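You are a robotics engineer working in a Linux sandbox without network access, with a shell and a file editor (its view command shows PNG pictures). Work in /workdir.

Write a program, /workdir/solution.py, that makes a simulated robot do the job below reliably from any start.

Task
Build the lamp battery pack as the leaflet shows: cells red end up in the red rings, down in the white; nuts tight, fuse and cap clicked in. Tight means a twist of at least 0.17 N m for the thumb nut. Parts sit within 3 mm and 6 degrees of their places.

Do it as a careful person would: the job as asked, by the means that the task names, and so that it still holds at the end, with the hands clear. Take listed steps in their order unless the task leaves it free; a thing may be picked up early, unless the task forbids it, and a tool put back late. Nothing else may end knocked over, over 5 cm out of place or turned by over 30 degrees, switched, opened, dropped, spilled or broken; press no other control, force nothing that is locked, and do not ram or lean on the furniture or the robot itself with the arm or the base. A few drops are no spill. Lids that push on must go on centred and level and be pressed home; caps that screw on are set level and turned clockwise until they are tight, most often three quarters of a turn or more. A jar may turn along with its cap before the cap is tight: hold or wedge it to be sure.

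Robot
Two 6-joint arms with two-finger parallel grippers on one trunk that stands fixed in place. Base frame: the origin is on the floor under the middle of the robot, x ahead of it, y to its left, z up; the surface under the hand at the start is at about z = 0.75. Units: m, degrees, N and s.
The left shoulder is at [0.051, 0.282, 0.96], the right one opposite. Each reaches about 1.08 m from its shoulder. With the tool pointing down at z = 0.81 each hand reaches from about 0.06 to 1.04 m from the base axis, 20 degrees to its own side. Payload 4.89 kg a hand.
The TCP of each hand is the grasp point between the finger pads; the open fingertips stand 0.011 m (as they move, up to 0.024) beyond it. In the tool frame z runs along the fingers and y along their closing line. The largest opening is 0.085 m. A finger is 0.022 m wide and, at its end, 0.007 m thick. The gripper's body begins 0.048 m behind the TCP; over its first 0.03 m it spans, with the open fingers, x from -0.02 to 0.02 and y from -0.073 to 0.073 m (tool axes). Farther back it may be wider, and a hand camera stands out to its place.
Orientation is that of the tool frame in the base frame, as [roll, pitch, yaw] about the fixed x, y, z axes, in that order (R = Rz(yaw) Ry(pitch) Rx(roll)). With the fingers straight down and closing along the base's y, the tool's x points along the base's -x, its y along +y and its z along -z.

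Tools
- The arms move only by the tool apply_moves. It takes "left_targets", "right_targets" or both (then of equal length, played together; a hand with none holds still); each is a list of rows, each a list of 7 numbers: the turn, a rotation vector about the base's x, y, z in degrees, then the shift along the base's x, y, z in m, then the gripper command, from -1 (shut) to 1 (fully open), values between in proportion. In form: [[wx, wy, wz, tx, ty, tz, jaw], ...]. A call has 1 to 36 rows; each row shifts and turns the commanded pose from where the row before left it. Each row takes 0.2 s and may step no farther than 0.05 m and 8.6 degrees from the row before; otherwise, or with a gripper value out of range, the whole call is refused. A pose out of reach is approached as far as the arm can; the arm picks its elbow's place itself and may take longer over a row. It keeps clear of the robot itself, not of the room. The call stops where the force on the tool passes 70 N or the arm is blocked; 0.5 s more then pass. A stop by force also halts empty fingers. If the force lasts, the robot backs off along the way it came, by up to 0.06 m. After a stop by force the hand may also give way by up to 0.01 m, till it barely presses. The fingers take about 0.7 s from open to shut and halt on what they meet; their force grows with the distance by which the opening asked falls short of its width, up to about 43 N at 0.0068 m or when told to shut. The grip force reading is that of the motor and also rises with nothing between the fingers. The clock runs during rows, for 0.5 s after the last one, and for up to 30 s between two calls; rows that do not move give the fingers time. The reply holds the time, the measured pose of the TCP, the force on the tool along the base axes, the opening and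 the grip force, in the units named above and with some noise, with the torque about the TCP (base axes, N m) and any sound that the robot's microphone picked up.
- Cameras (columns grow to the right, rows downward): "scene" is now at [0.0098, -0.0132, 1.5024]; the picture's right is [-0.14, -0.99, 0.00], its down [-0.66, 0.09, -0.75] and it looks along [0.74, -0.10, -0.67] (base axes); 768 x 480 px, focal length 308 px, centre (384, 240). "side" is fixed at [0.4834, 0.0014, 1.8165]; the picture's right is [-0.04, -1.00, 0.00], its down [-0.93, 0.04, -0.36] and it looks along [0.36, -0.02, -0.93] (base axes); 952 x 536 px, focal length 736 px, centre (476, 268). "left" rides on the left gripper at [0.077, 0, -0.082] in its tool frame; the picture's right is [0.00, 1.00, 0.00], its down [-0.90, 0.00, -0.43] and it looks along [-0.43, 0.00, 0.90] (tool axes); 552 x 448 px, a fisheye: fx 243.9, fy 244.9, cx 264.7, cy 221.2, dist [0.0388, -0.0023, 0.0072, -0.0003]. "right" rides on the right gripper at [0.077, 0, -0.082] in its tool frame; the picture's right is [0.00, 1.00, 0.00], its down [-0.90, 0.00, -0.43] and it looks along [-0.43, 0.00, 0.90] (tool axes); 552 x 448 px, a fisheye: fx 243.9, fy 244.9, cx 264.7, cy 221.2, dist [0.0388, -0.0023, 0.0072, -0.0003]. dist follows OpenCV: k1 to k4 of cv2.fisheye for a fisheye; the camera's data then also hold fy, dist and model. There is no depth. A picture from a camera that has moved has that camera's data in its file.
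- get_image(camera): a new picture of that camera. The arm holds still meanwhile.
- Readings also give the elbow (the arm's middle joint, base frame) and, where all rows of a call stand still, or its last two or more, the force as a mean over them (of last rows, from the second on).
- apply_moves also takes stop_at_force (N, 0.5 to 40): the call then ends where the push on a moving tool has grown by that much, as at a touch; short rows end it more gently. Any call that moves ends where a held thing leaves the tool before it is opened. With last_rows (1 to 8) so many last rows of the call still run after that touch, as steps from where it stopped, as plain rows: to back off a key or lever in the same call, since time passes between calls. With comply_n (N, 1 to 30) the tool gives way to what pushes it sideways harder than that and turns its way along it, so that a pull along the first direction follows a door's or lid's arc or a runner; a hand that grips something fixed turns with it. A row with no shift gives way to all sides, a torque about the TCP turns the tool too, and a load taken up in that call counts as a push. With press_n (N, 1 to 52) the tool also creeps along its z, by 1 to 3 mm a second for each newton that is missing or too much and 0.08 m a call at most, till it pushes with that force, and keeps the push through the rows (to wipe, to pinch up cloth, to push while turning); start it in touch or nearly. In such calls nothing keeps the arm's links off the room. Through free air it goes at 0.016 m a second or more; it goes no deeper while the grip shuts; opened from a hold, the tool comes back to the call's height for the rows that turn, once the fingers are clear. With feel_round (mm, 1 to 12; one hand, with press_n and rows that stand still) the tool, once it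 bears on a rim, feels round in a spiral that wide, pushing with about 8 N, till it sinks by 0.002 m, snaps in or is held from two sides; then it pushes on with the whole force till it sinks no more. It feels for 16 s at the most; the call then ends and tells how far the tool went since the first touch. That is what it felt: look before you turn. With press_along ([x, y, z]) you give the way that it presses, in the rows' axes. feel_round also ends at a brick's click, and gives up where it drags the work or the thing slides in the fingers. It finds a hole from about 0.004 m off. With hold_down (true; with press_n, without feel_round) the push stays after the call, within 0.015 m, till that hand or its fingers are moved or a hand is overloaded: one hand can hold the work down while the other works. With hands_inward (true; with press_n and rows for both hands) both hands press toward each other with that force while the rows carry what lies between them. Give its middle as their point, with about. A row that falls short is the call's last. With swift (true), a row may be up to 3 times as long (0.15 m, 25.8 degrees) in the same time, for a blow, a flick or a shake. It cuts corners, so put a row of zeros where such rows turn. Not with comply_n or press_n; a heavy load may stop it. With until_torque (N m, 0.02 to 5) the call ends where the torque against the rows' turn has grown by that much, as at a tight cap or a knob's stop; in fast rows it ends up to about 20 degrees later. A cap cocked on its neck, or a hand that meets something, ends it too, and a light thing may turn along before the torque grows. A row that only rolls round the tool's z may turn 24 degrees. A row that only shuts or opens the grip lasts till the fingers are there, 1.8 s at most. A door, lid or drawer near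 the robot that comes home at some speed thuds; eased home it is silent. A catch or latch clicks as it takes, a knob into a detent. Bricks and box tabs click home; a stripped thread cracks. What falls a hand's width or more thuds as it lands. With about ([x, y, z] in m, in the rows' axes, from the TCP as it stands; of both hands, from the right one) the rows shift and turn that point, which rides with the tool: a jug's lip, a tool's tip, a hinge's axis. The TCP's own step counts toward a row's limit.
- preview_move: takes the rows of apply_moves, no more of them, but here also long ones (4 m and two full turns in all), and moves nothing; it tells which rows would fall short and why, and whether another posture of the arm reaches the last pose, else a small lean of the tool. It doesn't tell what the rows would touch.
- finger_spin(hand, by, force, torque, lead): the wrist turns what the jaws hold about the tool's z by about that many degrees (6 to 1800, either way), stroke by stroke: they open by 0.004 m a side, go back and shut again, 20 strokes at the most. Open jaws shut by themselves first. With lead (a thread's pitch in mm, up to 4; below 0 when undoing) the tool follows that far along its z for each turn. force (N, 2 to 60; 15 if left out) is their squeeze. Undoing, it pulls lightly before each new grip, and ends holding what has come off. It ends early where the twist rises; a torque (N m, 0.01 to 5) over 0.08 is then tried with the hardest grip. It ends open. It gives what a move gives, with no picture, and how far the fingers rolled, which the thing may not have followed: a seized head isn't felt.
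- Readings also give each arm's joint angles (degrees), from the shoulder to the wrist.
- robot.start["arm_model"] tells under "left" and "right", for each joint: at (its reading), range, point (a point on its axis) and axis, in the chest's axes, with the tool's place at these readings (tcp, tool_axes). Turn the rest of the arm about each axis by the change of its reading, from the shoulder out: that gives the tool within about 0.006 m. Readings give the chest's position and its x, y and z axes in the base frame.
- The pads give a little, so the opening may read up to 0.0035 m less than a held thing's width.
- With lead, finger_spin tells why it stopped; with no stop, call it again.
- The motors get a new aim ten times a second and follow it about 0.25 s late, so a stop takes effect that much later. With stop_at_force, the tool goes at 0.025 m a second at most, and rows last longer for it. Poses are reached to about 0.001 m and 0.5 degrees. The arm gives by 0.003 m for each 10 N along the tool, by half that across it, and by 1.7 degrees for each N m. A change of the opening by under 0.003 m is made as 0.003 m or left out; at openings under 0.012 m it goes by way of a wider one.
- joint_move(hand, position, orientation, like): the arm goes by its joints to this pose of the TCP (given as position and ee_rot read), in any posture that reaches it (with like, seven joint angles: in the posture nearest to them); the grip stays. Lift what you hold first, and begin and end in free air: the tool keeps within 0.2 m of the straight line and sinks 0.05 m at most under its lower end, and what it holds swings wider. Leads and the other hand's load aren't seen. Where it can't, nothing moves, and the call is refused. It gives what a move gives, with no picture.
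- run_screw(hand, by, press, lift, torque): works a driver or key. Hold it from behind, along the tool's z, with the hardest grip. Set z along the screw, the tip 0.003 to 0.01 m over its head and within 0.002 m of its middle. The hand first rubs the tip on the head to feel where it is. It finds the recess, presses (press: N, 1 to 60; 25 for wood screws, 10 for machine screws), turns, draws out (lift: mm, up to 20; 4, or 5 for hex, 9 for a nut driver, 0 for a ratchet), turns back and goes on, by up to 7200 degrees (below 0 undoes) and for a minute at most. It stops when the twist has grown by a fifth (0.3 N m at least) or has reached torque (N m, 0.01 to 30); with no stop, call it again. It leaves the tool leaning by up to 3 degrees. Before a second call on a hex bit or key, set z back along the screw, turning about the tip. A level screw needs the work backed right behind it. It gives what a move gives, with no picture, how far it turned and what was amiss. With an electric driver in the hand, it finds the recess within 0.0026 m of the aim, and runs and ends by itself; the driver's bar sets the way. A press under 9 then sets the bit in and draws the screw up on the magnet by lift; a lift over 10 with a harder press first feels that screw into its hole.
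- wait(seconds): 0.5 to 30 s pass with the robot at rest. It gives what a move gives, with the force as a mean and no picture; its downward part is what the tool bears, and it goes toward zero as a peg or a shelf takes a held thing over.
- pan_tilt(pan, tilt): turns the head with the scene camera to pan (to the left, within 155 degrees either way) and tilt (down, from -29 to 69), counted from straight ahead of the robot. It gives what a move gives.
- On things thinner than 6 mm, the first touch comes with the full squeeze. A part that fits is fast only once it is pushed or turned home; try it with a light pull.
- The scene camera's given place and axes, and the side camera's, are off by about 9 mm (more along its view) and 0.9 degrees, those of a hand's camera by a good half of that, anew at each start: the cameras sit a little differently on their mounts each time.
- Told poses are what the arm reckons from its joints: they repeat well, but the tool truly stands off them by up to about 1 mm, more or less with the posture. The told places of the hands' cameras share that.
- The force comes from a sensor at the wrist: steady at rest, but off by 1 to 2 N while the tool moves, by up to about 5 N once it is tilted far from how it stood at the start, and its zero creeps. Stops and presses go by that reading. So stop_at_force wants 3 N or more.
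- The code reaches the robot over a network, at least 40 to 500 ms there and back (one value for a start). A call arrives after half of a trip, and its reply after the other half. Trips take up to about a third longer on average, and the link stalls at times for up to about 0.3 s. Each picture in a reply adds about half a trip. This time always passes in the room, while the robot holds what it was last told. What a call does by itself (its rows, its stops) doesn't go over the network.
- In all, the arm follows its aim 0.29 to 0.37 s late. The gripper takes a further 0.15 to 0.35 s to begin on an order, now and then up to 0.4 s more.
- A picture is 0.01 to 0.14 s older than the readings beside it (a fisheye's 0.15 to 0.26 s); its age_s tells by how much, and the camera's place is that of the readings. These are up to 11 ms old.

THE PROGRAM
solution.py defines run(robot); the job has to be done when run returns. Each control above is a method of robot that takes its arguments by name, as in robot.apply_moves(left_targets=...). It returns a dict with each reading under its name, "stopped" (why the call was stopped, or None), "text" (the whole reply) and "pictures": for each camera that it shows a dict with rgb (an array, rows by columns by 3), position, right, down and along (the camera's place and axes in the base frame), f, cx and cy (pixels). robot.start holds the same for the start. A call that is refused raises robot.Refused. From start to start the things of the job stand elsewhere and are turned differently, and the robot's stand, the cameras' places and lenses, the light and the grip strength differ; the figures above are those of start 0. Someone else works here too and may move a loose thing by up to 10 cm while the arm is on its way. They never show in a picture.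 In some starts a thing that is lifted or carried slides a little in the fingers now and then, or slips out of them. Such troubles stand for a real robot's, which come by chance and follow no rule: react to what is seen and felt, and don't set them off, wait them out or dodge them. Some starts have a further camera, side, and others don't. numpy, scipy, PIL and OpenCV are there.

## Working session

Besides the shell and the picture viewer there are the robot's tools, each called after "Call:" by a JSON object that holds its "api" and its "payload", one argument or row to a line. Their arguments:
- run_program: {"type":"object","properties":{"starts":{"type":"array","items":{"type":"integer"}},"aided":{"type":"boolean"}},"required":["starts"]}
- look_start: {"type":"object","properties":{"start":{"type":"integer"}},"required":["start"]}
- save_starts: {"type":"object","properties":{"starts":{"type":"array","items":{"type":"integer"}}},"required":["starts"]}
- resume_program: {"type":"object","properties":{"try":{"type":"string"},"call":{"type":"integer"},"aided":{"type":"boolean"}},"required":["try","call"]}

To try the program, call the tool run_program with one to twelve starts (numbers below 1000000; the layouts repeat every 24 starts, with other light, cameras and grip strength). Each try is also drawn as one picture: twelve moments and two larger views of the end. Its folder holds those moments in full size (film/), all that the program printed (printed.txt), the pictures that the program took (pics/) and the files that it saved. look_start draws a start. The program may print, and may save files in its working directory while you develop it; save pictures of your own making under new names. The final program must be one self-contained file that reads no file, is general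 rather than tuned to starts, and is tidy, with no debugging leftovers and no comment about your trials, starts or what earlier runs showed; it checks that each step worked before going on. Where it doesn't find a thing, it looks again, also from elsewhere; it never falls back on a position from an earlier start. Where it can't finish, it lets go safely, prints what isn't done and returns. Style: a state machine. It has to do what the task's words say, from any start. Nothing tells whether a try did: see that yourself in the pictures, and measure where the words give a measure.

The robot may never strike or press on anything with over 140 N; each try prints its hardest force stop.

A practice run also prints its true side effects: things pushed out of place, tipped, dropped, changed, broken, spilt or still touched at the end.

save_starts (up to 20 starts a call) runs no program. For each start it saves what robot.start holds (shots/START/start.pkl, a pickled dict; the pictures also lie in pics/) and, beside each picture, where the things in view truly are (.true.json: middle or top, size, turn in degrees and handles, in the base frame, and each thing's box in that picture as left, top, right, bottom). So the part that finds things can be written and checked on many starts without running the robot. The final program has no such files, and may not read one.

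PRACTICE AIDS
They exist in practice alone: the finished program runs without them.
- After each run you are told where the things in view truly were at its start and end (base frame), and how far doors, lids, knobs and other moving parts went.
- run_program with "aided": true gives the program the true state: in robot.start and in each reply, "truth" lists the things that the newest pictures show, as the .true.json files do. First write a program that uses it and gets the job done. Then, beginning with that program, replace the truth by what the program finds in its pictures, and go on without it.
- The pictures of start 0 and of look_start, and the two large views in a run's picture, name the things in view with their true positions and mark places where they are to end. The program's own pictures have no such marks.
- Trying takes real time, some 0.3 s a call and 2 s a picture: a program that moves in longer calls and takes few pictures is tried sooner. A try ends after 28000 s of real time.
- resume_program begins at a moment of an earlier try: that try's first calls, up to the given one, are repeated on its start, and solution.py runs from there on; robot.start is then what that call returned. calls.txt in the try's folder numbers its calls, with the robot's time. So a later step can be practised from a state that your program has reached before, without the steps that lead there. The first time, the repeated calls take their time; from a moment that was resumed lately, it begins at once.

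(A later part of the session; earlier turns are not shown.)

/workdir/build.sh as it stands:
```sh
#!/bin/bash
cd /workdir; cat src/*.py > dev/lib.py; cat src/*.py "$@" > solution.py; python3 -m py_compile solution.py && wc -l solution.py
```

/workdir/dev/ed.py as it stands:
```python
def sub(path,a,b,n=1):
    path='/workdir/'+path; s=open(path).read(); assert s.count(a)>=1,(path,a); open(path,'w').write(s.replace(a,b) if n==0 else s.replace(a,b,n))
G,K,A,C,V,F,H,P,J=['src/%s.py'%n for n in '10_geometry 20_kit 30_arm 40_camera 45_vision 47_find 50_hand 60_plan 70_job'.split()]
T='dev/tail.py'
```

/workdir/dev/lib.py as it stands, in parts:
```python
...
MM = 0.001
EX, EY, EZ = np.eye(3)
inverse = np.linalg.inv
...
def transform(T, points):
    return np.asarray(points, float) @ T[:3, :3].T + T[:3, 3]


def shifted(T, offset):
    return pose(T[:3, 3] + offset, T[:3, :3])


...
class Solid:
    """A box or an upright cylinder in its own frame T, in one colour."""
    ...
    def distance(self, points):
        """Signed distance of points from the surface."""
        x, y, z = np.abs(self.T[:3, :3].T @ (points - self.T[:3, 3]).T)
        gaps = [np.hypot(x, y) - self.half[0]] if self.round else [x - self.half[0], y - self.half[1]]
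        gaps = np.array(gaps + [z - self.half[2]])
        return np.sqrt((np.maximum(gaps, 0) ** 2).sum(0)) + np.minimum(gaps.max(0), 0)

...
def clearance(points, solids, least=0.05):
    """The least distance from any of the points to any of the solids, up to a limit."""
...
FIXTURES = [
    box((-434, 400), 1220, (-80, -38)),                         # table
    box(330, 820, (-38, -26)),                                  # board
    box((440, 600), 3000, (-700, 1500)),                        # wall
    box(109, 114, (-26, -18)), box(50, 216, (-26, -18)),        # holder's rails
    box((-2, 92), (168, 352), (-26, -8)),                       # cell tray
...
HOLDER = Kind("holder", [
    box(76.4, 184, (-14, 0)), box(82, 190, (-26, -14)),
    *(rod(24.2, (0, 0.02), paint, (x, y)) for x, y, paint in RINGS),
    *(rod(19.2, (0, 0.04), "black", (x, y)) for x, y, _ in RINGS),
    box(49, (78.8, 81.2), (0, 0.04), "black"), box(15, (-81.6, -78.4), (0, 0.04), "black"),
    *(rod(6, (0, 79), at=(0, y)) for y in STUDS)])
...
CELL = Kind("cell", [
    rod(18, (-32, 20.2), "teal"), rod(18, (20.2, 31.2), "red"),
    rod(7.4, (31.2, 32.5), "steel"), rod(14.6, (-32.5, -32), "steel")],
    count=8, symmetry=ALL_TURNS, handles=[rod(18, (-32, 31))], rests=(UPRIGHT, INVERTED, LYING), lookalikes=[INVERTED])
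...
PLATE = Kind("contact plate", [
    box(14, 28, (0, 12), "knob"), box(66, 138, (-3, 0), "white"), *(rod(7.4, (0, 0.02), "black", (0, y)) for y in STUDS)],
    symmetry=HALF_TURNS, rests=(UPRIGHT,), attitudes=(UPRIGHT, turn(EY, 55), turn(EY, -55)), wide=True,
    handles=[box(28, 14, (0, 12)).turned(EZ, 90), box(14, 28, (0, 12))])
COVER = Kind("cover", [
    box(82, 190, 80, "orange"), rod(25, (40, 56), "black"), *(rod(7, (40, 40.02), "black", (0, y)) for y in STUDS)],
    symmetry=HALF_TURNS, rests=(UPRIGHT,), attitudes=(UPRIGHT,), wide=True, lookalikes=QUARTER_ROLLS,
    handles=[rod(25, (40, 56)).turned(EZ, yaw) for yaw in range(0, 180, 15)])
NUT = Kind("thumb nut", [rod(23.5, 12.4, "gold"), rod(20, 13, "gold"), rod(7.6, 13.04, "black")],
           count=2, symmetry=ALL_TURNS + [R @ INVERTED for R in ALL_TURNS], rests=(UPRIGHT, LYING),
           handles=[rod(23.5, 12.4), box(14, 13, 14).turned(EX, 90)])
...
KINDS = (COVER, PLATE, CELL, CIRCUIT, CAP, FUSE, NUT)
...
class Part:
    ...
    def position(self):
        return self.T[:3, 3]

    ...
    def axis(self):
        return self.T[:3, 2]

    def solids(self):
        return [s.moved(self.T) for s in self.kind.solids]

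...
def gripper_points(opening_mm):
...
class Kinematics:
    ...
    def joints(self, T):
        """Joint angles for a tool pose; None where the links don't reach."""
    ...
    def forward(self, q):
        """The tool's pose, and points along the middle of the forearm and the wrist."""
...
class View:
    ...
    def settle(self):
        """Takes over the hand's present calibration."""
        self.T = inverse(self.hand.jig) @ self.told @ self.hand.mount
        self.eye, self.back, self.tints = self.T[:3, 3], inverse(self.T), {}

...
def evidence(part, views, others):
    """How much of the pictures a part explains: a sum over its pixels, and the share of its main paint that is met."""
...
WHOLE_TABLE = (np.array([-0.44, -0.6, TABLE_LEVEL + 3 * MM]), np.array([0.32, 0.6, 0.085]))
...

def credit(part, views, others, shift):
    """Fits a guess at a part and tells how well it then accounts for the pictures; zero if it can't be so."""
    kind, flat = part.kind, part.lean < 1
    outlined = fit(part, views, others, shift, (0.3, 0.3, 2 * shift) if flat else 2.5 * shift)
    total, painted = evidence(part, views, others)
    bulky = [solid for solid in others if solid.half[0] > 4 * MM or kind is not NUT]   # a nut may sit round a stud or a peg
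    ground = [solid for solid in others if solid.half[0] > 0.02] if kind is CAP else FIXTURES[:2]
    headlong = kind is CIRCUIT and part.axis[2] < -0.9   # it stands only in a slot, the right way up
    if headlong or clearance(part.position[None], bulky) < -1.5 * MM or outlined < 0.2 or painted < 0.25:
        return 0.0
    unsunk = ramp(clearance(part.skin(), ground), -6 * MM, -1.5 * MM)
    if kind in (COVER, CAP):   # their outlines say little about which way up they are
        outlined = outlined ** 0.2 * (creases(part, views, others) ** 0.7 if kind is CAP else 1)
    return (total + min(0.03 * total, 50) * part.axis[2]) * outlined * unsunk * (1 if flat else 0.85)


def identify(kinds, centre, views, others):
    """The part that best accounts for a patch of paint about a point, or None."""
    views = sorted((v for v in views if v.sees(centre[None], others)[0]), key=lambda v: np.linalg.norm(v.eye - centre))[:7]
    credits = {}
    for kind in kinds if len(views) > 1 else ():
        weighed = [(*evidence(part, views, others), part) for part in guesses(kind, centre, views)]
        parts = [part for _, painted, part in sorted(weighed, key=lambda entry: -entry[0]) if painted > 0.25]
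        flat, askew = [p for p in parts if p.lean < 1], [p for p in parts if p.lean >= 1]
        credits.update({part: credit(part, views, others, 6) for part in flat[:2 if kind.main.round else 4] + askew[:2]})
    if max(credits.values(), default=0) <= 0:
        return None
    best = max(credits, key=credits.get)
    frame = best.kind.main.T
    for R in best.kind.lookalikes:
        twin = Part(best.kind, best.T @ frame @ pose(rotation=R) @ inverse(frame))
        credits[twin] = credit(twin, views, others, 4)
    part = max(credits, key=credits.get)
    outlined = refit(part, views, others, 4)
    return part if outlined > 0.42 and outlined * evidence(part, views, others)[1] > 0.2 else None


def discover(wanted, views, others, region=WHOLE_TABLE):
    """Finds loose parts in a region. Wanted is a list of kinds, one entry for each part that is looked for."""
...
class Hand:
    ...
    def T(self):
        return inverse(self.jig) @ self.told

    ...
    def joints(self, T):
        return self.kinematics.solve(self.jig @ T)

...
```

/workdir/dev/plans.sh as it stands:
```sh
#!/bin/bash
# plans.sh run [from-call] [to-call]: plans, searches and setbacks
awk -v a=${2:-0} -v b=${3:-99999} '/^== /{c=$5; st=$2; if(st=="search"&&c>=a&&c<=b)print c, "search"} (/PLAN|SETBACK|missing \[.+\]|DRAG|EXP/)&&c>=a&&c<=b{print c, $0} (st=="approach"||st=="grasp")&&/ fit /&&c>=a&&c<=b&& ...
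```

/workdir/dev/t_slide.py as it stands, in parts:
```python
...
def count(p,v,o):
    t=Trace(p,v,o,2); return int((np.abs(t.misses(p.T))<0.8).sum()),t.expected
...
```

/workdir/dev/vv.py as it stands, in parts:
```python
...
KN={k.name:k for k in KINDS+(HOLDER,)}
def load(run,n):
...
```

View /tmp/pol.png

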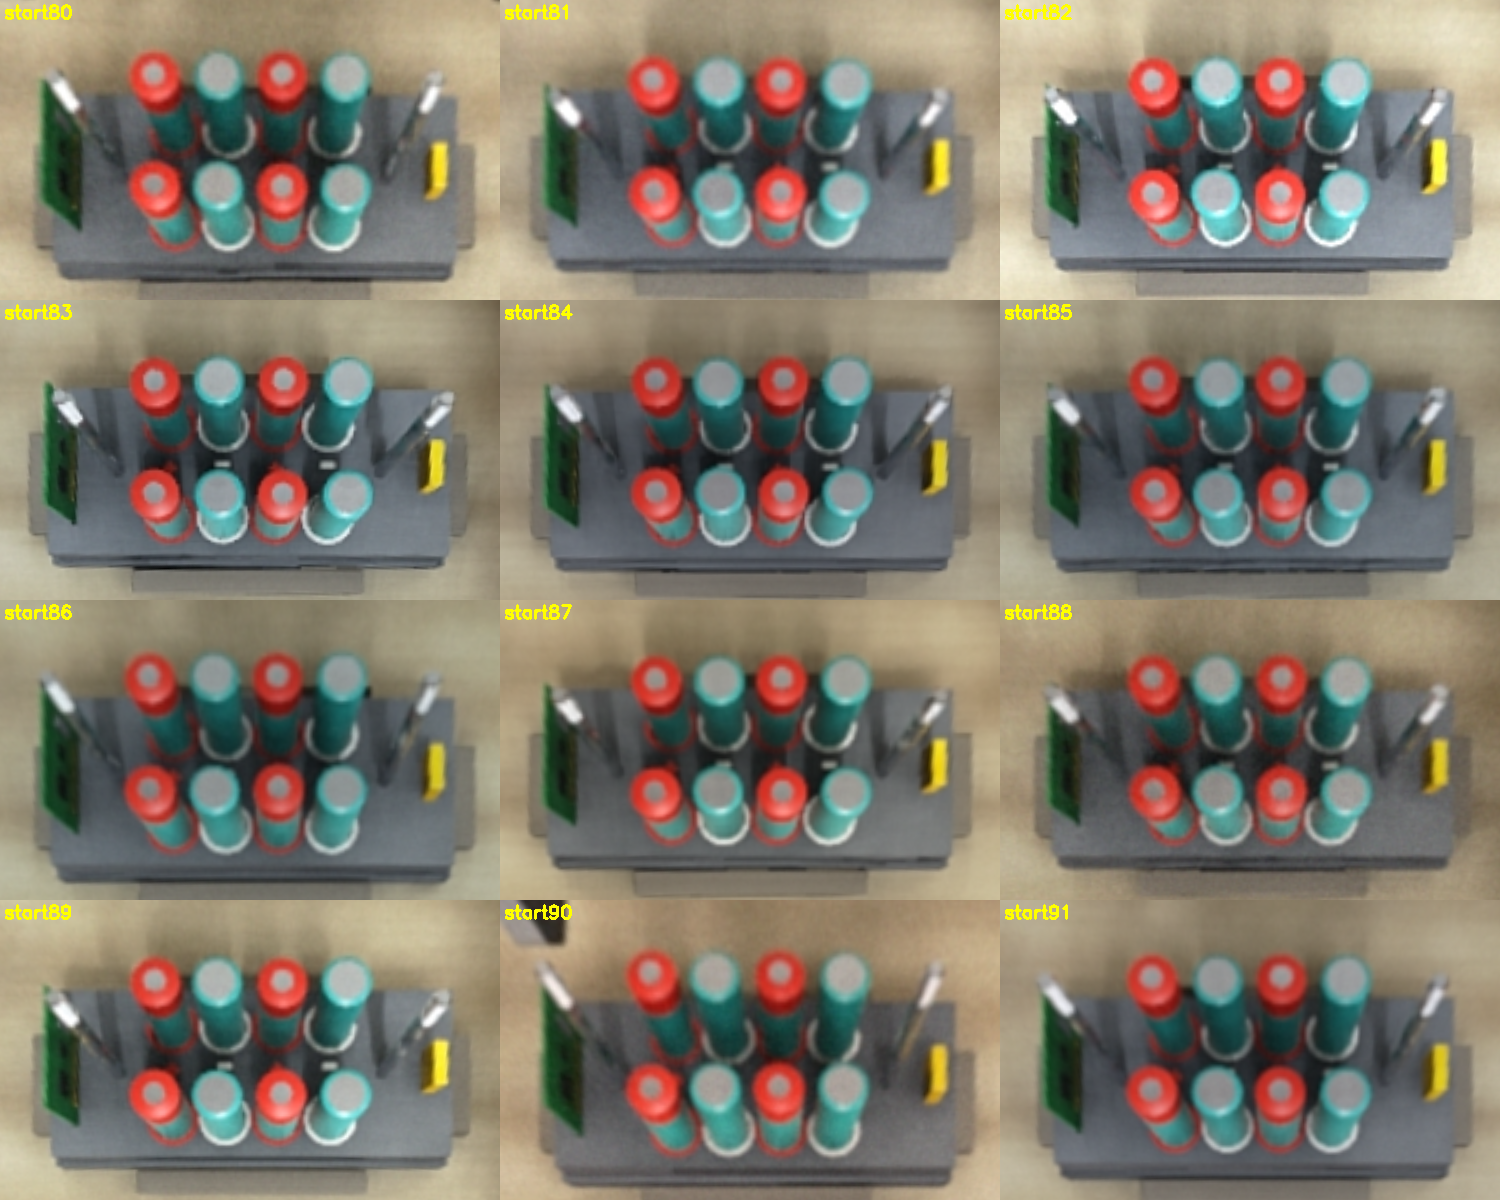

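```bash
cd /workdir; dev/plans.sh 029_start81 0 330; echo; dev/plans.sh 029_start89 0 520
```

```text
65 PLAN cell left [23. 131 6] -> [-21. 36. 12] seat cost 0 tilts [8, 8] camera -165 hold [-1 0. 34]
70 !! SETBACK the cell has left the left hand
77 search
88 PLAN cell right [142 16. 6] -> [-21. 36. 12] seat cost 0 tilts [22, 23] camera -150 hold [-5 0. 32]
110 PLAN cell left [-50 369 7] -> [-20 -11 12] seat cost 0 tilts [7, 8] camera 150 hold [-1 0. 34]
132 PLAN cell right [14 235 11] -> [-240. 108 -29] rest cost 5 tilts [60, 30] camera -90 hold [18 0. -26]
151 PLAN cell left [-239 108 -29] -> [21. -11 12] seat cost 2 tilts [60, 30] camera 105 hold [-14 0. 33]
175 PLAN cell left [74 235. 11] -> [-240. 108 -29] rest cost 5 tilts [60, 30] camera 90 hold [18 0. -26]
193 PLAN cell right [-239 108 -29] -> [20 35 12] seat cost 2 tilts [60, 30] camera -75 hold [-14 0. 33]
200 !! SETBACK the cell has left the right hand
208 search
221 PLAN cell right [-245. 114 -28] -> [20 35 12] seat cost 3 tilts [60, 30] camera -75 hold [-14 0. 33]
227 !! SETBACK the cell has left the right hand
234 search
246 PLAN cell right [-244 112 -28] -> [20 35 12] seat cost 5 tilts [60, 30] camera -75 hold [-14 0. 33]
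268 PLAN cell left [14 285 11] -> [-21 11 12] seat cost 0 tilts [15, 15] camera 90 hold [3 0. -36]
290 PLAN cell left [74 335 11] -> [-20 -35 12] seat cost 0 tilts [22, 23] camera 90 hold [5 0. -33]
310 !! SETBACK no way to fit a cell
310 search
310 missing [cell]
321 search
321 missing [cell]

65 PLAN cell right [154 -93. 6] -> [-21. 36. 12] seat cost 0 tilts [15, 15] camera -165 hold [-3 0. 35]
85 PLAN cell left [155 301 7] -> [-20 -11 12] seat cost 0 tilts [22, 23] camera 150 hold [-5 0. 32]
108 PLAN cell left [14 235 11] -> [-280. 160 -29] rest cost 5 tilts [60, 30] camera 90 hold [18 0. -26]
124 PLAN cell right [-280. 160. -29] -> [21. -11 12] seat cost 2 tilts [60, 30] camera 105 hold [-14 0. 33]
149 PLAN cell left [74 235 11] -> [-280. 160 -29] rest cost 5 tilts [60, 30] camera 90 hold [18 0. -26]
155 !! SETBACK the fingers met something on their way down to the cell
156 search
168 PLAN cell right [74 235 11. ] -> [-280. 160 -29] rest cost 6 tilts [52, 38] camera -45 hold [19. 0. -32]
187 PLAN cell right [-280 160 -29] -> [21 35 12] seat cost 3 tilts [60, 30] camera -75 hold [-14 0. 33]
210 PLAN cell right [14 285 11] -> [-21 12 12] seat cost 0 tilts [15, 15] camera -90 hold [3 0. -36]
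231 PLAN cell left [74 335 11] -> [-21 -35 12] seat cost 1 tilts [22, 23] camera 120 hold [-0 0. -37]
255 !! SETBACK no way to fit a cell
255 search
255 missing [cell]
266 search
266 missing [cell]
311 PLAN cell left [38 464 -28] -> [-240. 240 -29] rest cost 5 tilts [7, 8] camera 165 hold [-20 0. -25]
330 PLAN cell right [-240 240 -29] -> [20 -35 12] seat cost 5 tilts [60, 30] camera -135 hold [14 0. -37]
355 PLAN cell left [-35 143 7. ] -> [-280. 160 -29] rest cost 8 tilts [60, 30] camera 90 hold [-18 0. 25]
375 PLAN cell right [-279 159 -29] -> [20 12 12] seat cost 5 tilts [60, 30] camera -90 hold [14 0. -44. ]
399 PLAN circuit board right [-90 201 5] -> [-0 80 11] seat cost 0 tilts [15, 15] camera 180 hold [-18 0. 39]
403 !! SETBACK the circuit board is not between the fingers
406 search
418 PLAN circuit board right [-90. 201 4] -> [-0 80 11] seat cost 1 tilts [23, 23] camera 180 hold [-19 0. 30]
441 PLAN fuse right [-183 81 -35] -> [0. -80. 7] seat cost 8 tilts [45, 45] camera -90 hold [-0. -23. 16]
454 !! SETBACK the fuse has left the right hand
462 search
473 PLAN fuse right [32 -71 3] -> [-240. 160 -35. ] rest cost 11 tilts [0, 0] camera -165 hold [0. -22 -4. ]
491 PLAN fuse right [-240 160 -35. ] -> [-0 -79 7] seat cost 7 tilts [60, 30] camera -90 hold [-0. -19 19]
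```

```bash
cd /workdir; dev/plans.sh 029_start81 330 470; echo; awk '/== grasp at call 15[0-9]/,/== search/' runs/029_start89/dev.log | cut -c1-200 | head -12; grep -n -B12 "circuit board is not between" runs/029_start89/dev.log | cut -c1-200; cd dev; python3 - <<'EOF'
from vv import *
for run,n in (('029_start81',310),('029_start89',255)):
    S=pickle.load(open(f'/workdir/runs/{run}/s{n:04d}.pkl','rb'))
    print(run,[(k,np.round(T[:3,3]*1e3),np.round(T[:3,2],2)) for k,T in S['loose'] if k=='cell'])
    import glob
    for f in sorted(glob.glob(f'/workdir/runs/{run}/s*.pkl')):
        m=int(f[-8:-4])
        if n<m<n+75: S=pickle.load(open(f,'rb')); print(m,[(np.round(T[:3,3]*1e3),np.round(T[:3,2],2)) for k,T in S['loose'] if k=='cell'])
EOF
```

```text
365 PLAN cell left [216 252. -27] -> [21 -36. 12] seat cost 10 tilts [45, 45] camera 90 hold [17 0. -43]
389 PLAN cell left [22 130 6] -> [-240. 108 -29] rest cost 8 tilts [60, 30] camera 105 hold [-18 0. 25]
405 PLAN cell right [-240 108 -29] -> [21 12. 12] seat cost 5 tilts [60, 30] camera -90 hold [14 0. -44. ]
429 PLAN circuit board left [-90 201. 5] -> [-0 80 11] seat cost 0 tilts [15, 15] camera 180 hold [-18 0. 39]
452 PLAN fuse right [-152 288 -22] -> [0 -80 7] seat cost 8 tilts [52, 38] camera -90 hold [-0. -21 18]

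== grasp at call 155 t402
  156 t404 l rows12 {'sf': 5} [ 61.3 222.   71.3] F [-1.1  1.7  0.3] w28.1  ['TOUCH 5']
!! SETBACK the fingers met something on their way down to the cell
== recover at call 156 t404
== choose at call 156 t404
== search at call 156 t404
656-  401 look
657-  402 t1083 r rows18  [-107.6  202.1   89.2] F [ 1.   0.5 -0.7] w13.7  
658-  403 look
659-      fit circuit board met 0.71 [-90.2 201.7   5.9] moved [-0.1  0.   0.8] [-0.6  0.2 -0.2] 
660-      fit circuit board met 0.76 [-90.2 201.5   6.4] moved [-0.2 -0.1  1.3] [-0.5  0.3 -0.2] 
661-      fit circuit board met 0.72 [-90.2 201.5   6.4] moved [ 0. -0. -0.] [ 0.  -0.1 -0. ] 
662-      fit circuit board met 0.62 [-90.1 201.7   6. ] moved [ 0.1 -0.   0.1] [-1.3  0.   0.3] 
663-== grasp at call 403 t1083
664-  404 t1084 r rows2  [-108.8  202.1   90.2] F [ 1.2  0.5 -0.8] w13.7  
665-  405 t1087 r rows12 {'sf': 5} [-108.7  202.2   44.5] F [ 0.7  0.2 -0.6] w13.7  
666-  406 look
667-      fit circuit board met 0.21 [-90.3 201.4   5.9] moved [-0.1 -0.3  0. ] [-1.3 -0.   0.4] 
668:!! SETBACK the circuit board is not between the fingers
029_start81 [('cell', array([217., 253., -28.]), array([ 0.9 , -0.43,  0.  ]))]
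321 [(array([217., 253., -28.]), array([ 0.9 , -0.43,  0.  ]))]
365 [(array([217., 252., -28.]), array([ 0.9 , -0.43,  0.01])), (array([ 23., 131.,   7.]), array([-0.,  0.,  1.]))]
029_start89 [('cell', array([ 38., 464., -28.]), array([0.42, 0.91, 0.  ]))]
266 [(array([ 38., 464., -28.]), array([0.42, 0.91, 0.  ]))]
311 [(array([ 38., 464., -28.]), array([ 0.43,  0.9 , -0.  ])), (array([-35., 143.,   7.]), array([ 0., -0.,  1.]))]
```

```bash
cd /workdir/dev; python3 - <<'EOF'
from vv import *
import glob
for run,lo,hi in (('029_start81',60,311),('029_start89',60,256)):
    for f in sorted(glob.glob(f'/workdir/runs/{run}/s*.pkl')):
        m=int(f[-8:-4])
        if lo<m<hi: S=pickle.load(open(f,'rb')); print(m,' '.join(f"{np.round(T[:3,3]*1e3).astype(int)}{T[2,2]:+.1f}" for k,T in S['loose'] if k=='cell'))
EOF
cd ..; awk '/== verify at call 30[0-9]/,/== search at call 321/' runs/029_start81/dev.log | cut -c1-160 | grep -v "^  [0-9]" | head -30
```

```text
65 [216 252 -28]+0.0 [ 74 335  11]-1.0 [143  16   7]+1.0 [ 74 235  11]-1.0 [ 14 235  11]-1.0 [ 14 285  11]-1.0 [-51 369   7]+1.0 [ 23 131   7]+1.0
77 [216 252 -28]+0.0 [ 74 335  11]-1.0 [143  16   7]+1.0 [ 74 235  11]-1.0 [ 14 235  11]-1.0 [ 14 285  11]-1.0 [-51 369   7]+1.0
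88 [216 252 -28]+0.0 [ 74 335  11]-1.0 [143  16   7]+1.0 [ 74 235  11]-1.0 [ 14 235  11]-1.0 [ 14 285  11]-1.0 [-51 369   7]+1.0 [217 253 -28]+0.0
110 [216 252 -28]+0.0 [ 74 335  11]-1.0 [ 74 235  11]-1.0 [ 14 235  11]-1.0 [ 14 285  11]-1.0 [-51 369   7]+1.0 [217 253 -28]+0.0
132 [216 252 -28]+0.0 [ 74 335  11]-1.0 [ 74 235  11]-1.0 [ 14 235  11]-1.0 [ 14 285  11]-1.0 [217 253 -28]+0.0
151 [216 252 -28]+0.0 [ 74 335  11]-1.0 [ 74 235  11]-1.0 [-240  109  -29]+0.0 [ 14 285  11]-1.0 [217 253 -28]+0.0
175 [216 252 -28]+0.0 [ 74 335  11]-1.0 [ 74 235  11]-1.0 [ 14 285  11]-1.0 [217 253 -28]+0.0
193 [216 252 -28]+0.0 [ 74 335  11]-1.0 [-239  108  -29]-0.0 [ 14 285  11]-1.0 [217 253 -28]+0.0
208 [216 252 -28]+0.0 [ 74 335  11]-1.0 [ 14 285  11]-1.0 [217 253 -28]+0.0
221 [216 252 -28]+0.0 [ 74 335  11]-1.0 [ 14 285  11]-1.0 [217 253 -28]+0.0 [-245  114  -28]-0.0
234 [216 252 -28]+0.0 [ 74 335  11]-1.0 [ 14 285  11]-1.0 [217 253 -28]+0.0
246 [216 252 -28]+0.0 [ 74 335  11]-1.0 [ 14 285  11]-1.0 [217 253 -28]+0.0 [-245  112  -28]-0.0
268 [216 252 -28]+0.0 [ 74 335  11]-1.0 [ 14 285  11]-1.0 [217 253 -28]+0.0
290 [216 252 -28]+0.0 [ 74 335  11]-1.0 [217 253 -28]+0.0
310 [217 253 -28]+0.0
65 [ 38 464 -28]+0.0 [155 301   7]+1.0 [155 -93   7]+1.0 [ 74 335  12]-1.0 [ 75 235  11]-1.0 [ 15 285  12]-1.0 [ 15 235  12]-1.0 [ 38 464 -28]-0.0
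85 [ 38 464 -28]+0.0 [155 301   7]+1.0 [ 74 335  12]-1.0 [ 75 235  11]-1.0 [ 15 285  12]-1.0 [ 15 235  12]-1.0 [ 38 464 -28]-0.0
108 [ 38 464 -28]+0.0 [ 74 335  12]-1.0 [ 75 235  11]-1.0 [ 15 285  12]-1.0 [ 15 235  12]-1.0 [ 38 464 -28]-0.0
124 [ 38 464 -28]+0.0 [ 74 335  12]-1.0 [ 75 235  11]-1.0 [ 15 285  12]-1.0 [-280  160  -29]+0.0 [ 38 464 -28]-0.0
149 [ 38 464 -28]+0.0 [ 74 335  12]-1.0 [ 75 235  11]-1.0 [ 15 285  12]-1.0 [ 38 464 -28]-0.0
156 [ 38 464 -28]+0.0 [ 74 335  12]-1.0 [ 15 285  12]-1.0 [ 38 464 -28]-0.0
168 [ 38 464 -28]+0.0 [ 74 335  12]-1.0 [ 15 285  12]-1.0 [ 38 464 -28]-0.0 [ 75 235  11]-1.0
187 [ 38 464 -28]+0.0 [ 74 335  12]-1.0 [ 15 285  12]-1.0 [ 38 464 -28]-0.0 [-280  161  -29]+0.0
210 [ 38 464 -28]+0.0 [ 74 335  12]-1.0 [ 15 285  12]-1.0 [ 38 464 -28]-0.0
231 [ 38 464 -28]+0.0 [ 74 335  12]-1.0 [ 38 464 -28]-0.0
255 [ 38 464 -28]+0.0
== verify at call 309 t856
      fit holder met 0.81 [0.3 0.  0. ] moved [0.3 0.  0. ] [-0.  -0.  -0.1] 
      fit cell met 0.66 [-20.9 -36.4  12.9] moved [-0.2 -0.5  0.4] [-0.3 -0.6  0. ] 
== choose at call 310 t856
!! SETBACK no way to fit a cell
== recover at call 310 t856
== choose at call 310 t856
== search at call 310 t856
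   missing ['cell']
== choose at call 321 t898
== search at call 321 t898
```

```bash
cd /workdir/dev; cat t_srch.py; cat t_find.py | head -40; grep -n "look" ../runs/029_start89/dev.log | awk '{print $2}' | head -32 | tr '\n' ' '; awk '/== search at call 77/,/== choose/' ../runs/029_start81/dev.log | grep look | tr '\n' ' '
```

```text
"""t_srch.py run nth... : redo the nth search of a run from its recorded pictures"""
from vv import *
import re
def searches(run):
    st=None; out=[]
    for l in open(f'/workdir/runs/{run}/dev.log'):
        if l.startswith('== '):
            st=l.split()[1]
            if st=='search': out.append([])
        m=re.match(r'  (\d+) look',l)
        if m and st=='search': out[-1].append(int(m[1]))
    return out
def redo(run,ns):
    V=[load(run,n) for n in ns]; v=V[-1]; known=[p.kind for p in v.loose+v.fitted]
    miss=[k for k in KINDS for _ in range(k.count-known.count(k))]; t=time.time()
    F=discover(miss,V,v.others())
    print(run,ns[0],[k.name for k in miss],'%.0fs'%(time.time()-t),[(p.kind.name,p.position*1e3,p.axis,round(p.lean),round(fit(Part(p.kind,p.T),V,v.others(),.1,.1,(2,)),2)) for p in F],flush=True)
    return V,F
if __name__=='__main__':
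    run=sys.argv[1]; S=searches(run)
    for k in map(int,sys.argv[2:]) if sys.argv[2:] else range(len(S)): redo(run,S[k])
from off import *
import lib; lib.DEBUG=len(sys.argv)==2
CAL=pickle.load(open('cal009.pkl','rb'))
NAME={'battery cell':CELL,'circuit board':CIRCUIT,'contact plate':PLATE,'pack cover':COVER,'plug fuse':FUSE,'thumb nut':NUT,'socket cap':CAP}
def mid(p):
    k=p.kind.skin; return transform(p.T,(k.min(0)+k.max(0))/2)
def load(s):
    D=pickle.load(open(f'/workdir/runs/009_start{s}/log.pkl','rb')); hands,V=views_of(D['log'])
    for h in hands.values(): h.jig,h.mount,h.grey=CAL[s,h.side]
    for v in V: v.settle()
    return D,hands,V
if __name__=='__main__':
  for s in map(int,sys.argv[1:]):
    D,hands,V=load(s); t=time.time()
    others=FIXTURES+Part(HOLDER,pose()).solids()
    lf=find_leaflet(V,others); t1=time.time()
    if lf: others=others+lf.solids()
    found=discover([k for k in KINDS for _ in range(k.count)],V,others)
    msg=[]
    for tr in D['log'][0]['truth']:
        if tr['name'] not in NAME: continue
        c=truthT(tr,D['y0']); P=[p for p in found if p.kind is NAME[tr['name']]]
        if not P: msg.append('MISSING '+tr['name']); continue
        p=min(P,key=lambda p:np.linalg.norm(mid(p)-c)); e=(mid(p)-c)*1e3; tl=angle_between(p.axis,EZ); dt=abs(tl-tr['tilt'])
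        if p.kind is NUT: dt=min(dt,abs(180-tl-tr['tilt']))
        if p.kind in (FUSE,COVER,PLATE,CIRCUIT):
            dy=heading(p.T[:3,0])-tr['yaw']; e_=(dy%180-90) if p.kind is not FUSE else (heading(p.axis)-tr['yaw'])%360-180; msg+=[f'{p.kind.name} yaw {e_:.0f}']*int(abs(e_)>2.5)
        if np.abs(e).max()>2.5 or dt>4: msg.append(f"{p.kind.name} {e.round(1)} tilt {tl:.0f}/{tr['tilt']}")
    print(s,len(found),'leaflet',None if lf is None else ((lf.position*1e3).round(),rotation_vector(lf.T[:3,:3]).round(1)),'%.0fs %.0fs'%(t1-t,time.time()-t1),msg,flush=True)
    pickle.dump([(p.kind.name,p.T) for p in found+([lf] if lf else [])],open(f'found{s}.pkl','wb'))
3 5 7 9 11 14 16 18 20 22 24 26 28 30 32 36 38 40 42 44 47 49 51 53 55 57 59 61 63 65 67 69   80 look   82 look   84 look   86 look   88 look 
```

```bash
cd /workdir/dev; export OMP_NUM_THREADS=1 OPENBLAS_NUM_THREADS=1; cat > t_dup.py <<'EOF'
from vv import *
import lib,re
_id,_cr,_rf=lib.identify,lib.credit,lib.refit
def ident(kinds,centre,views,others):
    p=_id(kinds,centre,views,others)
    if CELL in kinds: print('  identify',np.round(centre*1e3),None if p is None else (np.round(p.position*1e3),np.round(p.axis,2),round(clearance(p.position[None],others)*1e3,1)))
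    return p
def rf(part,views,others,shift):
    a=part.position.copy(); ax=part.axis.copy(); m=_rf(part,views,others,shift)
    if part.kind is CELL: print('    refit',np.round(a*1e3),np.round(ax,2),'->',np.round(part.position*1e3),round(m,2),round(evidence(part,views,others)[1],2))
    return m
lib.identify,lib.refit=ident,rf
def views(run,ns):
    V=[load(run,n) for n in ns]; last={}
    ref=load(run,ns[-1]+2 if run.endswith('89') else ns[-1]); S=pickle.load(open(f'/workdir/runs/{run}/s{ns[-1]:04d}.pkl','rb'))
    for v in V:
        for side,jig,mount,grey,*_ in S['hands']:
            if side==v.hand.side: v.hand.jig,v.hand.mount,v.hand.grey=jig,mount,grey; v.settle()
    return V,S
V,S=views('029_start89',[3,5,7,9,11,14,16,18,20,22,24,26,28,30,32,36,38,40,42,44,47,49,51,53,55,57,59,61,63,65])
O=FIXTURES+[Solid(*b) for b in S['backdrop']]+Part(HOLDER,S['holder']).solids()
F=discover([COVER,PLATE]+[CELL]*8,V,O)
V,S=views('029_start81',[80,82,84,86,88]); v=V[-1]; spot=np.array([0.023,0.131,0.04])
F=discover([CELL],V,v.others(),np.clip([spot-(0.16,0.16,1),spot+(0.16,0.16,1)],*WHOLE_TABLE))
EOF
python3 t_dup.py; python3 vv.py 029_start81 raw 80 82 84 86 88
```

```text
    refit [ 38. 464. -28.] [0.42 0.91 0.  ] -> [ 38. 464. -28.] 0.85 0.9
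  identify [ 32. 456. -23.] (array([ 38., 464., -28.]), array([0.42, 0.91, 0.  ]), np.float64(9.7))
    refit [155. 301.   8.] [0. 0. 1.] -> [155. 301.   7.] 0.92 0.86
  identify [156. 300.  -3.] (array([155., 301.,   7.]), array([0., 0., 1.]), np.float64(33.5))
    refit [155. -93.   7.] [-0.  0.  1.] -> [155. -93.   7.] 0.92 0.8
  identify [156. -92.  -7.] (array([155., -93.,   7.]), array([-0.,  0.,  1.]), np.float64(32.7))
    refit [ 74. 335.  12.] [-0. -0. -1.] -> [ 74. 335.  12.] 0.81 0.81
  identify [ 72. 336.  13.] (array([ 74., 335.,  12.]), array([-0., -0., -1.]), np.float64(19.6))
    refit [ 75. 235.  11.] [-0. -0. -1.] -> [ 75. 235.  11.] 0.83 0.83
  identify [ 76. 236.  13.] (array([ 75., 235.,  11.]), array([-0., -0., -1.]), np.float64(19.4))
    refit [ 15. 285.  12.] [-0.  0. -1.] -> [ 15. 285.  12.] 0.81 0.75
  identify [ 12. 284.  13.] (array([ 15., 285.,  12.]), array([-0.,  0., -1.]), np.float64(19.8))
    refit [ 15. 235.  12.] [-0. -0. -1.] -> [ 15. 235.  12.] 0.8 0.76
  identify [ 12. 236.  13.] (array([ 15., 235.,  12.]), array([-0., -0., -1.]), np.float64(19.6))
    refit [ 35. 457. -18.] [ 0.31  0.82 -0.47] -> [ 38. 464. -28.] 0.81 0.9
  identify [ 24. 440.  -3.] (array([ 38., 464., -28.]), array([ 0.43,  0.9 , -0.  ]), np.float64(-8.5))
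  identify [131.  23.  13.] None
    refit [209. 250. -17.] [ 0.86 -0.2  -0.47] -> [217. 253. -28.] 0.95 0.74
  identify [175. 251.   1.] (array([217., 253., -28.]), array([ 0.9 , -0.43,  0.  ]), np.float64(-7.6))
```

View /tmp/vv.png

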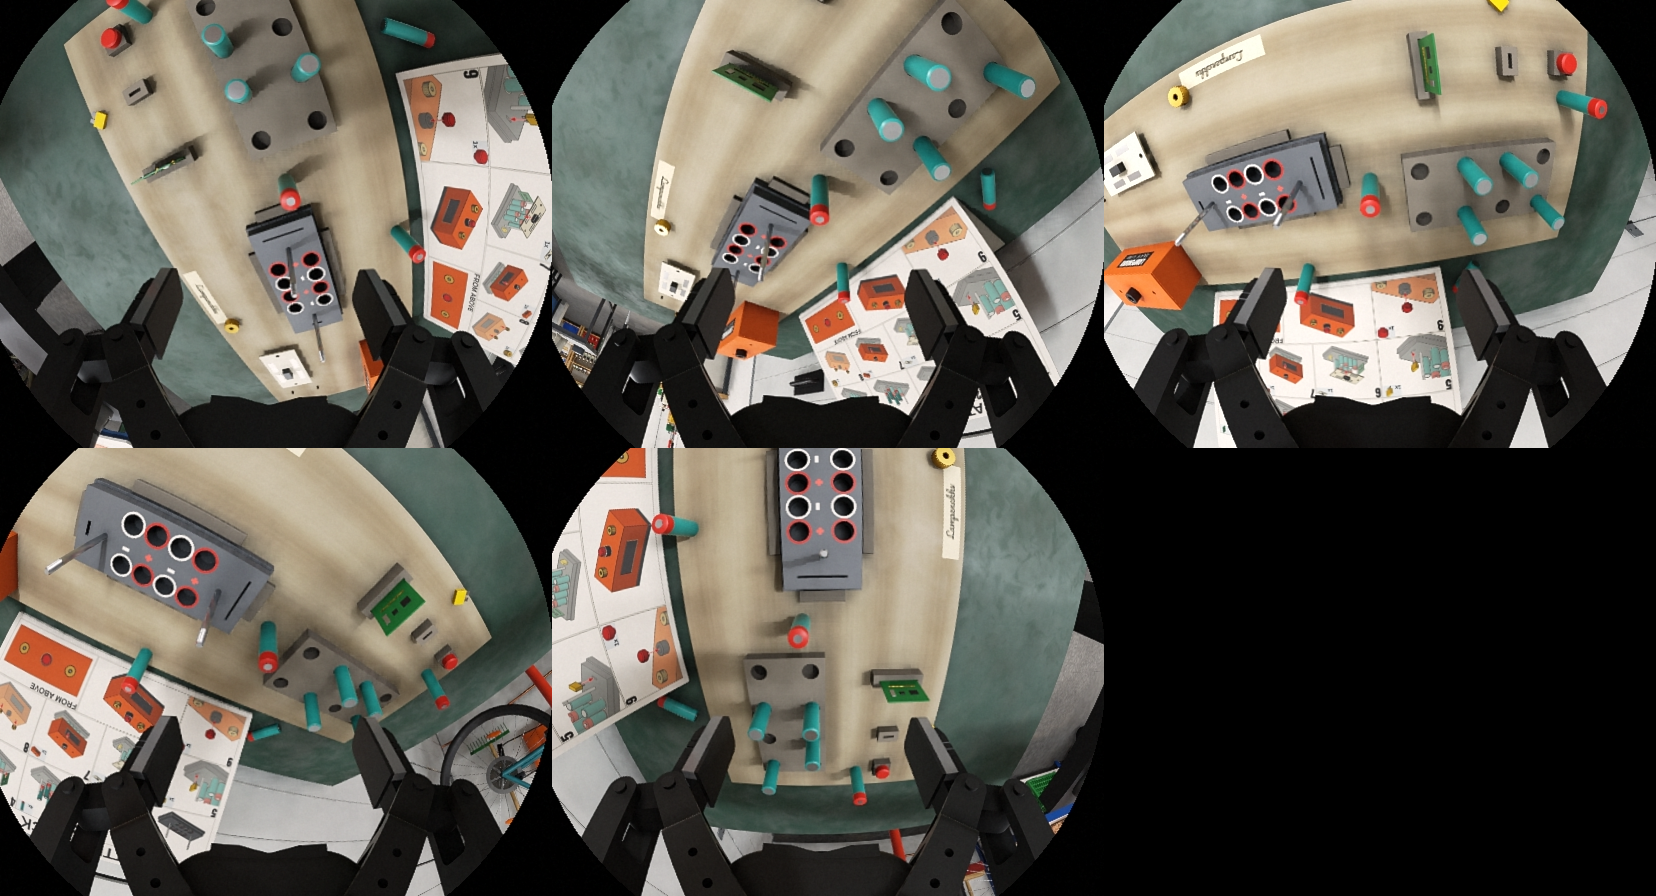

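```bash
cd /workdir/dev; export OMP_NUM_THREADS=1 OPENBLAS_NUM_THREADS=1; cat > t_tmp.py <<'EOF'
from ed import *
sub(F,'''def credit(part, views, others, shift):''','''def buried(part, others):
    """Whether a part's middle lies inside something else. A nut may sit round a stud or a peg."""
    return clearance(part.position[None], [s for s in others if s.half[0] > 4 * MM or part.kind is not NUT]) < -1.5 * MM


def credit(part, views, others, shift):''')
sub(F,'''    bulky = [solid for solid in others if solid.half[0] > 4 * MM or kind is not NUT]   # a nut may sit round a stud or a peg
''','')
sub(F,'''clearance(part.position[None], bulky) < -1.5 * MM or outlined''','''buried(part, others) or outlined''')
sub(F,'''    return part if outlined > 0.42 and outlined * evidence(part, views, others)[1] > 0.2 else None''',
'''    return part if outlined > 0.42 and outlined * evidence(part, views, others)[1] > 0.2 and not buried(part, others) else None''')
EOF
python3 t_tmp.py; cd ..; ./build.sh dev/tail.py; cd dev; cat > t_all.py <<'EOF'
"""t_all.py run...: redo every survey and search of the runs; prints the order of hits and misses of identify"""
from vv import *
import lib,re
_id=lib.identify; LOG=[]
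def ident(kinds,centre,views,others):
    p=_id(kinds,centre,views,others); LOG.append((kinds[0].main.paint[:2],p)); return p
lib.identify=ident
def episodes(run):
    st=None; looks=[]; out=[]
    for l in open(f'/workdir/runs/{run}/dev.log'):
        if l.startswith('== '):
            new=l.split()[1]; n=int(l.split()[4])
            if new=='choose' and st in('survey','search') and looks: out.append((st,looks))
            if new not in('calibrate','survey'): looks=[]
            st=new
        m=re.match(r'  (\d+) look',l)
        if m and st in('search','calibrate'): looks.append(int(m[1]))
    return out
def redo(run,st,ns):
    V=[load(run,n) for n in ns]; v=V[-1]; S=pickle.load(open(f'/workdir/runs/{run}/s{ns[-1]:04d}.pkl','rb'))
    for w in V:
        for side,jig,mount,grey,*_ in S['hands']:
            if side==w.hand.side: w.hand.jig,w.hand.mount,w.hand.grey=jig,mount,grey; w.settle()
    loose=[] if st=='survey' else v.loose; known=[p.kind for p in loose+v.fitted]
    O=FIXTURES+[Solid(*b) for b in S['backdrop']]+[s for p in [v.holder]+loose+v.fitted for s in p.solids()]
    miss=[k for k in KINDS for _ in range(k.count-known.count(k))]; region=WHOLE_TABLE
    if st=='search':
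        spot=np.mean([w.eye+w.T[:3,2]*0.27 for w in V],0); region=np.clip([spot-(0.16,0.16,1),spot+(0.16,0.16,1)],*WHOLE_TABLE)
    LOG.clear(); t=time.process_time(); F=discover(miss,V,O,region); seq={}
    for a,p in LOG: seq[a]=seq.get(a,'')+('+' if p else '-')
    ref=[Part(KN[k],T) for k,T in S['loose']]
    odd=[(p.kind.name,tuple(np.round(p.position*1e3).astype(int).tolist())) for p in F if not any(q.kind is p.kind and np.linalg.norm(q.position-p.position)<0.003 and abs(q.axis@p.axis)>0.98 for q in ref)]
    if len(F)<len(miss) or odd or any('-+' in s for s in seq.values()): print(run[4:],st,ns[0],f'{len(F)}/{len(miss)}',{a:s for a,s in seq.items() if '-' in s},odd or '','%.0fs'%(time.process_time()-t),flush=True)
if __name__=='__main__':
    for run in sys.argv[1:]:
        for st,ns in episodes(run): redo(run,st,ns)
EOF
(python3 t_all.py $(cd ../runs; ls -d 029_*) > /tmp/a1.txt 2>&1 & python3 t_all.py $(cd ../runs; ls -d 027_*) > /tmp/a2.txt 2>&1; wait); cat /tmp/a1.txt /tmp/a2.txt
```

```text
2103 solution.py
start81 search 80 1/1 {'te': '--+'} [('cell', (22, 131, 7))] 2s
start81 search 313 1/1 {} [('cell', (22, 131, 7))] 1s
start81 survey 323 9/9 {'te': '+-+'}  16s
start83 search 78 1/1 {} [('cell', (114, 282, 2))] 1s
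start89 survey 3 15/15 {'kn': '-+', 'te': '+++++++-+'} [('cell', (-35, 143, 7))] 24s
start89 search 258 0/1 {'te': '--'}  1s
start89 survey 268 9/9 {'te': '+-+'}  17s
start65 survey 3 15/15 {'kn': '-+'}  24s
start65 search 275 0/1 {'gr': '-'}  1s
```

```bash
cd /workdir/dev; export OMP_NUM_THREADS=1 OPENBLAS_NUM_THREADS=1; sed -n '/== approach at call 149/,/== search at call 156/p' ../runs/029_start89/dev.log | cut -c1-190; python3 - <<'EOF'
from vv import *
S=pickle.load(open('/workdir/runs/029_start83/s0086.pkl','rb')); print([(np.round(T[:3,3]*1e3),np.round(T[:3,2],2)) for k,T in S['loose'] if k=='cell'][-1])
v=load('029_start89',155); h=v.hand; T=inverse(h.jig)@v.tool
print(T[:3,3]*1e3,T[:3,2],T[:3,0])
O=v.others()
for dz in (0,-0.018):
    T2=shifted(T,dz*EZ); f,b=gripper_points(28); sp=transform(inverse(h.jig),h.kinematics.forward(h.joints(T2))[1])
    for nm,P in (('fingers',transform(T2,f)),('body',transform(T2,b)),('spine',sp)):
        d=[s.distance(P).min() for s in O]; k=np.argsort(d)[:2]
        print(dz,nm,[(round(d[i]*1e3,1),np.round(O[i].T[:3,3]*1e3),np.round(O[i].half*1e3)) for i in k])
EOF
python3 vv.py 029_start89 raw 153 155 159
```

```text
== approach at call 149 t377
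  150 t388 r rows36  [-440.6 -340.3  292.3] F [ 1.3  0.1 -0.4] w28.1  
  151 t396 l rows36  [ 61.5 222.  112.8] F [-1.   1.7  0.2] w28.1  
  152 t397 l rows3  [ 61.1 222.   92.7] F [-1.3  1.  -0.4] w28.1  
  153 look
  154 t402 l rows18  [ 61.1 222.1  83.6] F [-0.9  1.  -0.6] w28.1  
  155 look
      fit cell met 0.80 [ 74.4 235.1  11.6] moved [-0.2 -0.1  0.3] [-0. -0. -0.] 
      fit cell met 0.80 [ 74.4 235.   11.6] moved [-0.2 -0.1  0.3] [ 0.2 -0.1  0. ] 
      fit cell met 0.80 [ 74.4 235.1  11.7] moved [0. 0. 0.] [ 0.  -0.1  0. ] 
      fit cell met 0.75 [ 74.6 235.2  11.4] moved [ 0.2  0.2 -0.2] [-1.1  0.9 -0. ] 
== grasp at call 155 t402
  156 t404 l rows12 {'sf': 5} [ 61.3 222.   71.3] F [-1.1  1.7  0.3] w28.1  ['TOUCH 5']
!! SETBACK the fingers met something on their way down to the cell
== recover at call 156 t404
== choose at call 156 t404
== search at call 156 t404
(array([  2., 123.,   7.]), array([0., 0., 1.]))
[ 61.07 222.1   83.65] [ 0.61  0.61 -0.5 ] [-0.36 -0.36 -0.86]
0 fingers [(np.float64(19.6), array([ 75., 235.,  17.]), array([ 9.,  9., 26.])), (np.float64(19.7), array([ 75., 235.,  44.]), array([7., 7., 0.]))]
0 body [(np.float64(48.5), array([ 0., -0., -7.]), array([38., 92.,  7.])), (np.float64(50.4), array([ 75., 235.,  17.]), array([ 9.,  9., 26.]))]
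0 spine [(np.float64(129.3), array([-90., 201.,   6.]), array([24.,  1., 28.])), (np.float64(152.2), array([ 15., 285.,  18.]), array([ 9.,  9., 26.]))]
-0.018 fingers [(np.float64(5.4), array([ 75., 235.,  17.]), array([ 9.,  9., 26.])), (np.float64(7.0), array([ 75., 235.,  44.]), array([7., 7., 0.]))]
-0.018 body [(np.float64(34.6), array([ 0., -0., -7.]), array([38., 92.,  7.])), (np.float64(38.6), array([  0.,   0., -22.]), array([ 25., 108.,   4.]))]
-0.018 spine [(np.float64(111.9), array([-90., 201.,   6.]), array([24.,  1., 28.])), (np.float64(138.3), array([ 0., 60., 39.]), array([ 3.,  3., 40.]))]Traceback (most recent call last):
  File "/workdir/dev/vv.py", line 21, in <module>
    v=load(run,int(n))
  File "/workdir/dev/vv.py", line 5, in load
    d=pickle.load(open(f'/workdir/runs/{run}/v{n:04d}.pkl','rb')); S=d['snap']; link=OffLink(); H={s:Hand(link,s) for s in SIDES}
                  ~~~~^^^^^^^^^^^^^^^^^^^^^^^^^^^^^^^^^^^^^^^^^^
FileNotFoundError: [Errno 2] No such file or directory: '/workdir/runs/029_start89/v0159.pkl'
```

```bash
cd /workdir/dev; export OMP_NUM_THREADS=1 OPENBLAS_NUM_THREADS=1; cat > t_tmp.py <<'EOF'
from ed import *
sub(F,'''    """Whether a part's middle lies inside something else. A nut may sit round a stud or a peg."""
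    return clearance(part.position[None], [s for s in others if s.half[0] > 4 * MM or part.kind is not NUT]) < -1.5 * MM
''','''    """Whether a part would lie within something else, such as a part of its own kind that is known already."""
    bulky = [solid for solid in others if solid.half[0] > 4 * MM or part.kind is not NUT]   # a nut may sit round a stud or a peg
    return clearance(part.position[None], bulky) < (part.kind.main.half.min() / 2 if part.kind.count > 1 else -1.5 * MM)
''')
EOF
python3 t_tmp.py; cd ..; ./build.sh dev/tail.py; cd dev; ls -d ../runs/02[0-6]* | wc -l
(timeout 560 python3 t_all.py $(cd ../runs; ls -d 029_*) > /tmp/a1.txt 2>&1 & timeout 560 python3 t_all.py $(cd ../runs; ls -d 027_*) > /tmp/a2.txt 2>&1; wait); cat /tmp/a1.txt /tmp/a2.txt
```

```text
2104 solution.py
7
start81 search 80 1/1 {'te': '--+'} [('cell', (22, 131, 7))] 2s
start81 search 313 1/1 {} [('cell', (22, 131, 7))] 1s
start81 survey 323 9/9 {'te': '+-+'}  16s
start83 search 78 1/1 {'te': '-+'}  1s
start89 survey 3 15/15 {'kn': '-+', 'te': '+++++++-+'} [('cell', (-35, 143, 7))] 22s
start89 search 258 0/1 {'te': '--'}  1s
start89 survey 268 9/9 {'te': '+-+'}  17s
start65 survey 3 15/15 {'kn': '-+'}  22s
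start65 search 275 0/1 {'gr': '-'}  0s
```

```bash
cd /workdir; grep -n "def buried" -A5 src/47_find.py; ls -d runs/01[5-9]* runs/02[0-8]* | xargs -n1 basename | cut -c1-3 | uniq -c | tr '\n' ' '; cd dev; export OMP_NUM_THREADS=1 OPENBLAS_NUM_THREADS=1; cat > t_bur.py <<'EOF'
"""every cell and nut that the program really pinched, against the new overlap test"""
from vv import *
import glob,re,os
low=[]
for d in sorted(glob.glob('/workdir/runs/0[12]*')):
    run=os.path.basename(d)
    if run<'016' or not os.path.exists(d+'/dev.log'): continue
    st=None; last=None
    for l in open(d+'/dev.log'):
        if l.startswith('== '):
            st=l.split()[1]
            if st=='carry' and last:
                try: v=load(run,last)
                except Exception: continue
                p=v.part; last=None
                if p is not None and p.kind.count>1:
                    O=[s for s in v.others(p) if s.half[0]>4*MM or p.kind is not NUT]
                    low.append((round(float(clearance(p.position[None],O)-p.kind.main.half.min()/2)*1e3,1),run,p.kind.name,np.round(p.position*1e3).tolist()))
        m=re.match(r'  (\d+) look',l)
        if m and st=='approach': last=int(m[1])
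print(len(low)); [print(x) for x in sorted(low)[:8]]
EOF
timeout 500 python3 t_bur.py
```

```text
75:def buried(part, others):
76-    """Whether a part would lie within something else, such as a part of its own kind that is known already."""
77-    bulky = [solid for solid in others if solid.half[0] > 4 * MM or part.kind is not NUT]   # a nut may sit round a stud or a peg
78-    return clearance(part.position[None], bulky) < (part.kind.main.half.min() / 2 if part.kind.count > 1 else -1.5 * MM)
79-
80-
     12 015       1 016      12 017      12 018       1 019       1 020       1 021       1 022       1 023       1 024       1 025       1 026      12 027       1 028 511
(1.8, '017_start4', 'thumb nut', [-2.0, -292.0, -21.0])
(2.0, '017_start3', 'thumb nut', [-18.0, -224.0, -21.0])
(2.0, '017_start5', 'thumb nut', [-36.0, -340.0, -21.0])
(2.0, '017_start6', 'thumb nut', [-12.0, -327.0, -21.0])
(2.0, '027_start55', 'thumb nut', [-54.0, -364.0, -21.0])
(2.1, '017_start6', 'thumb nut', [-293.0, -79.0, -33.0])
(2.1, '028_start35', 'thumb nut', [-30.0, -323.0, -21.0])
(2.2, '018_start40', 'thumb nut', [-30.0, -316.0, -21.0])
```

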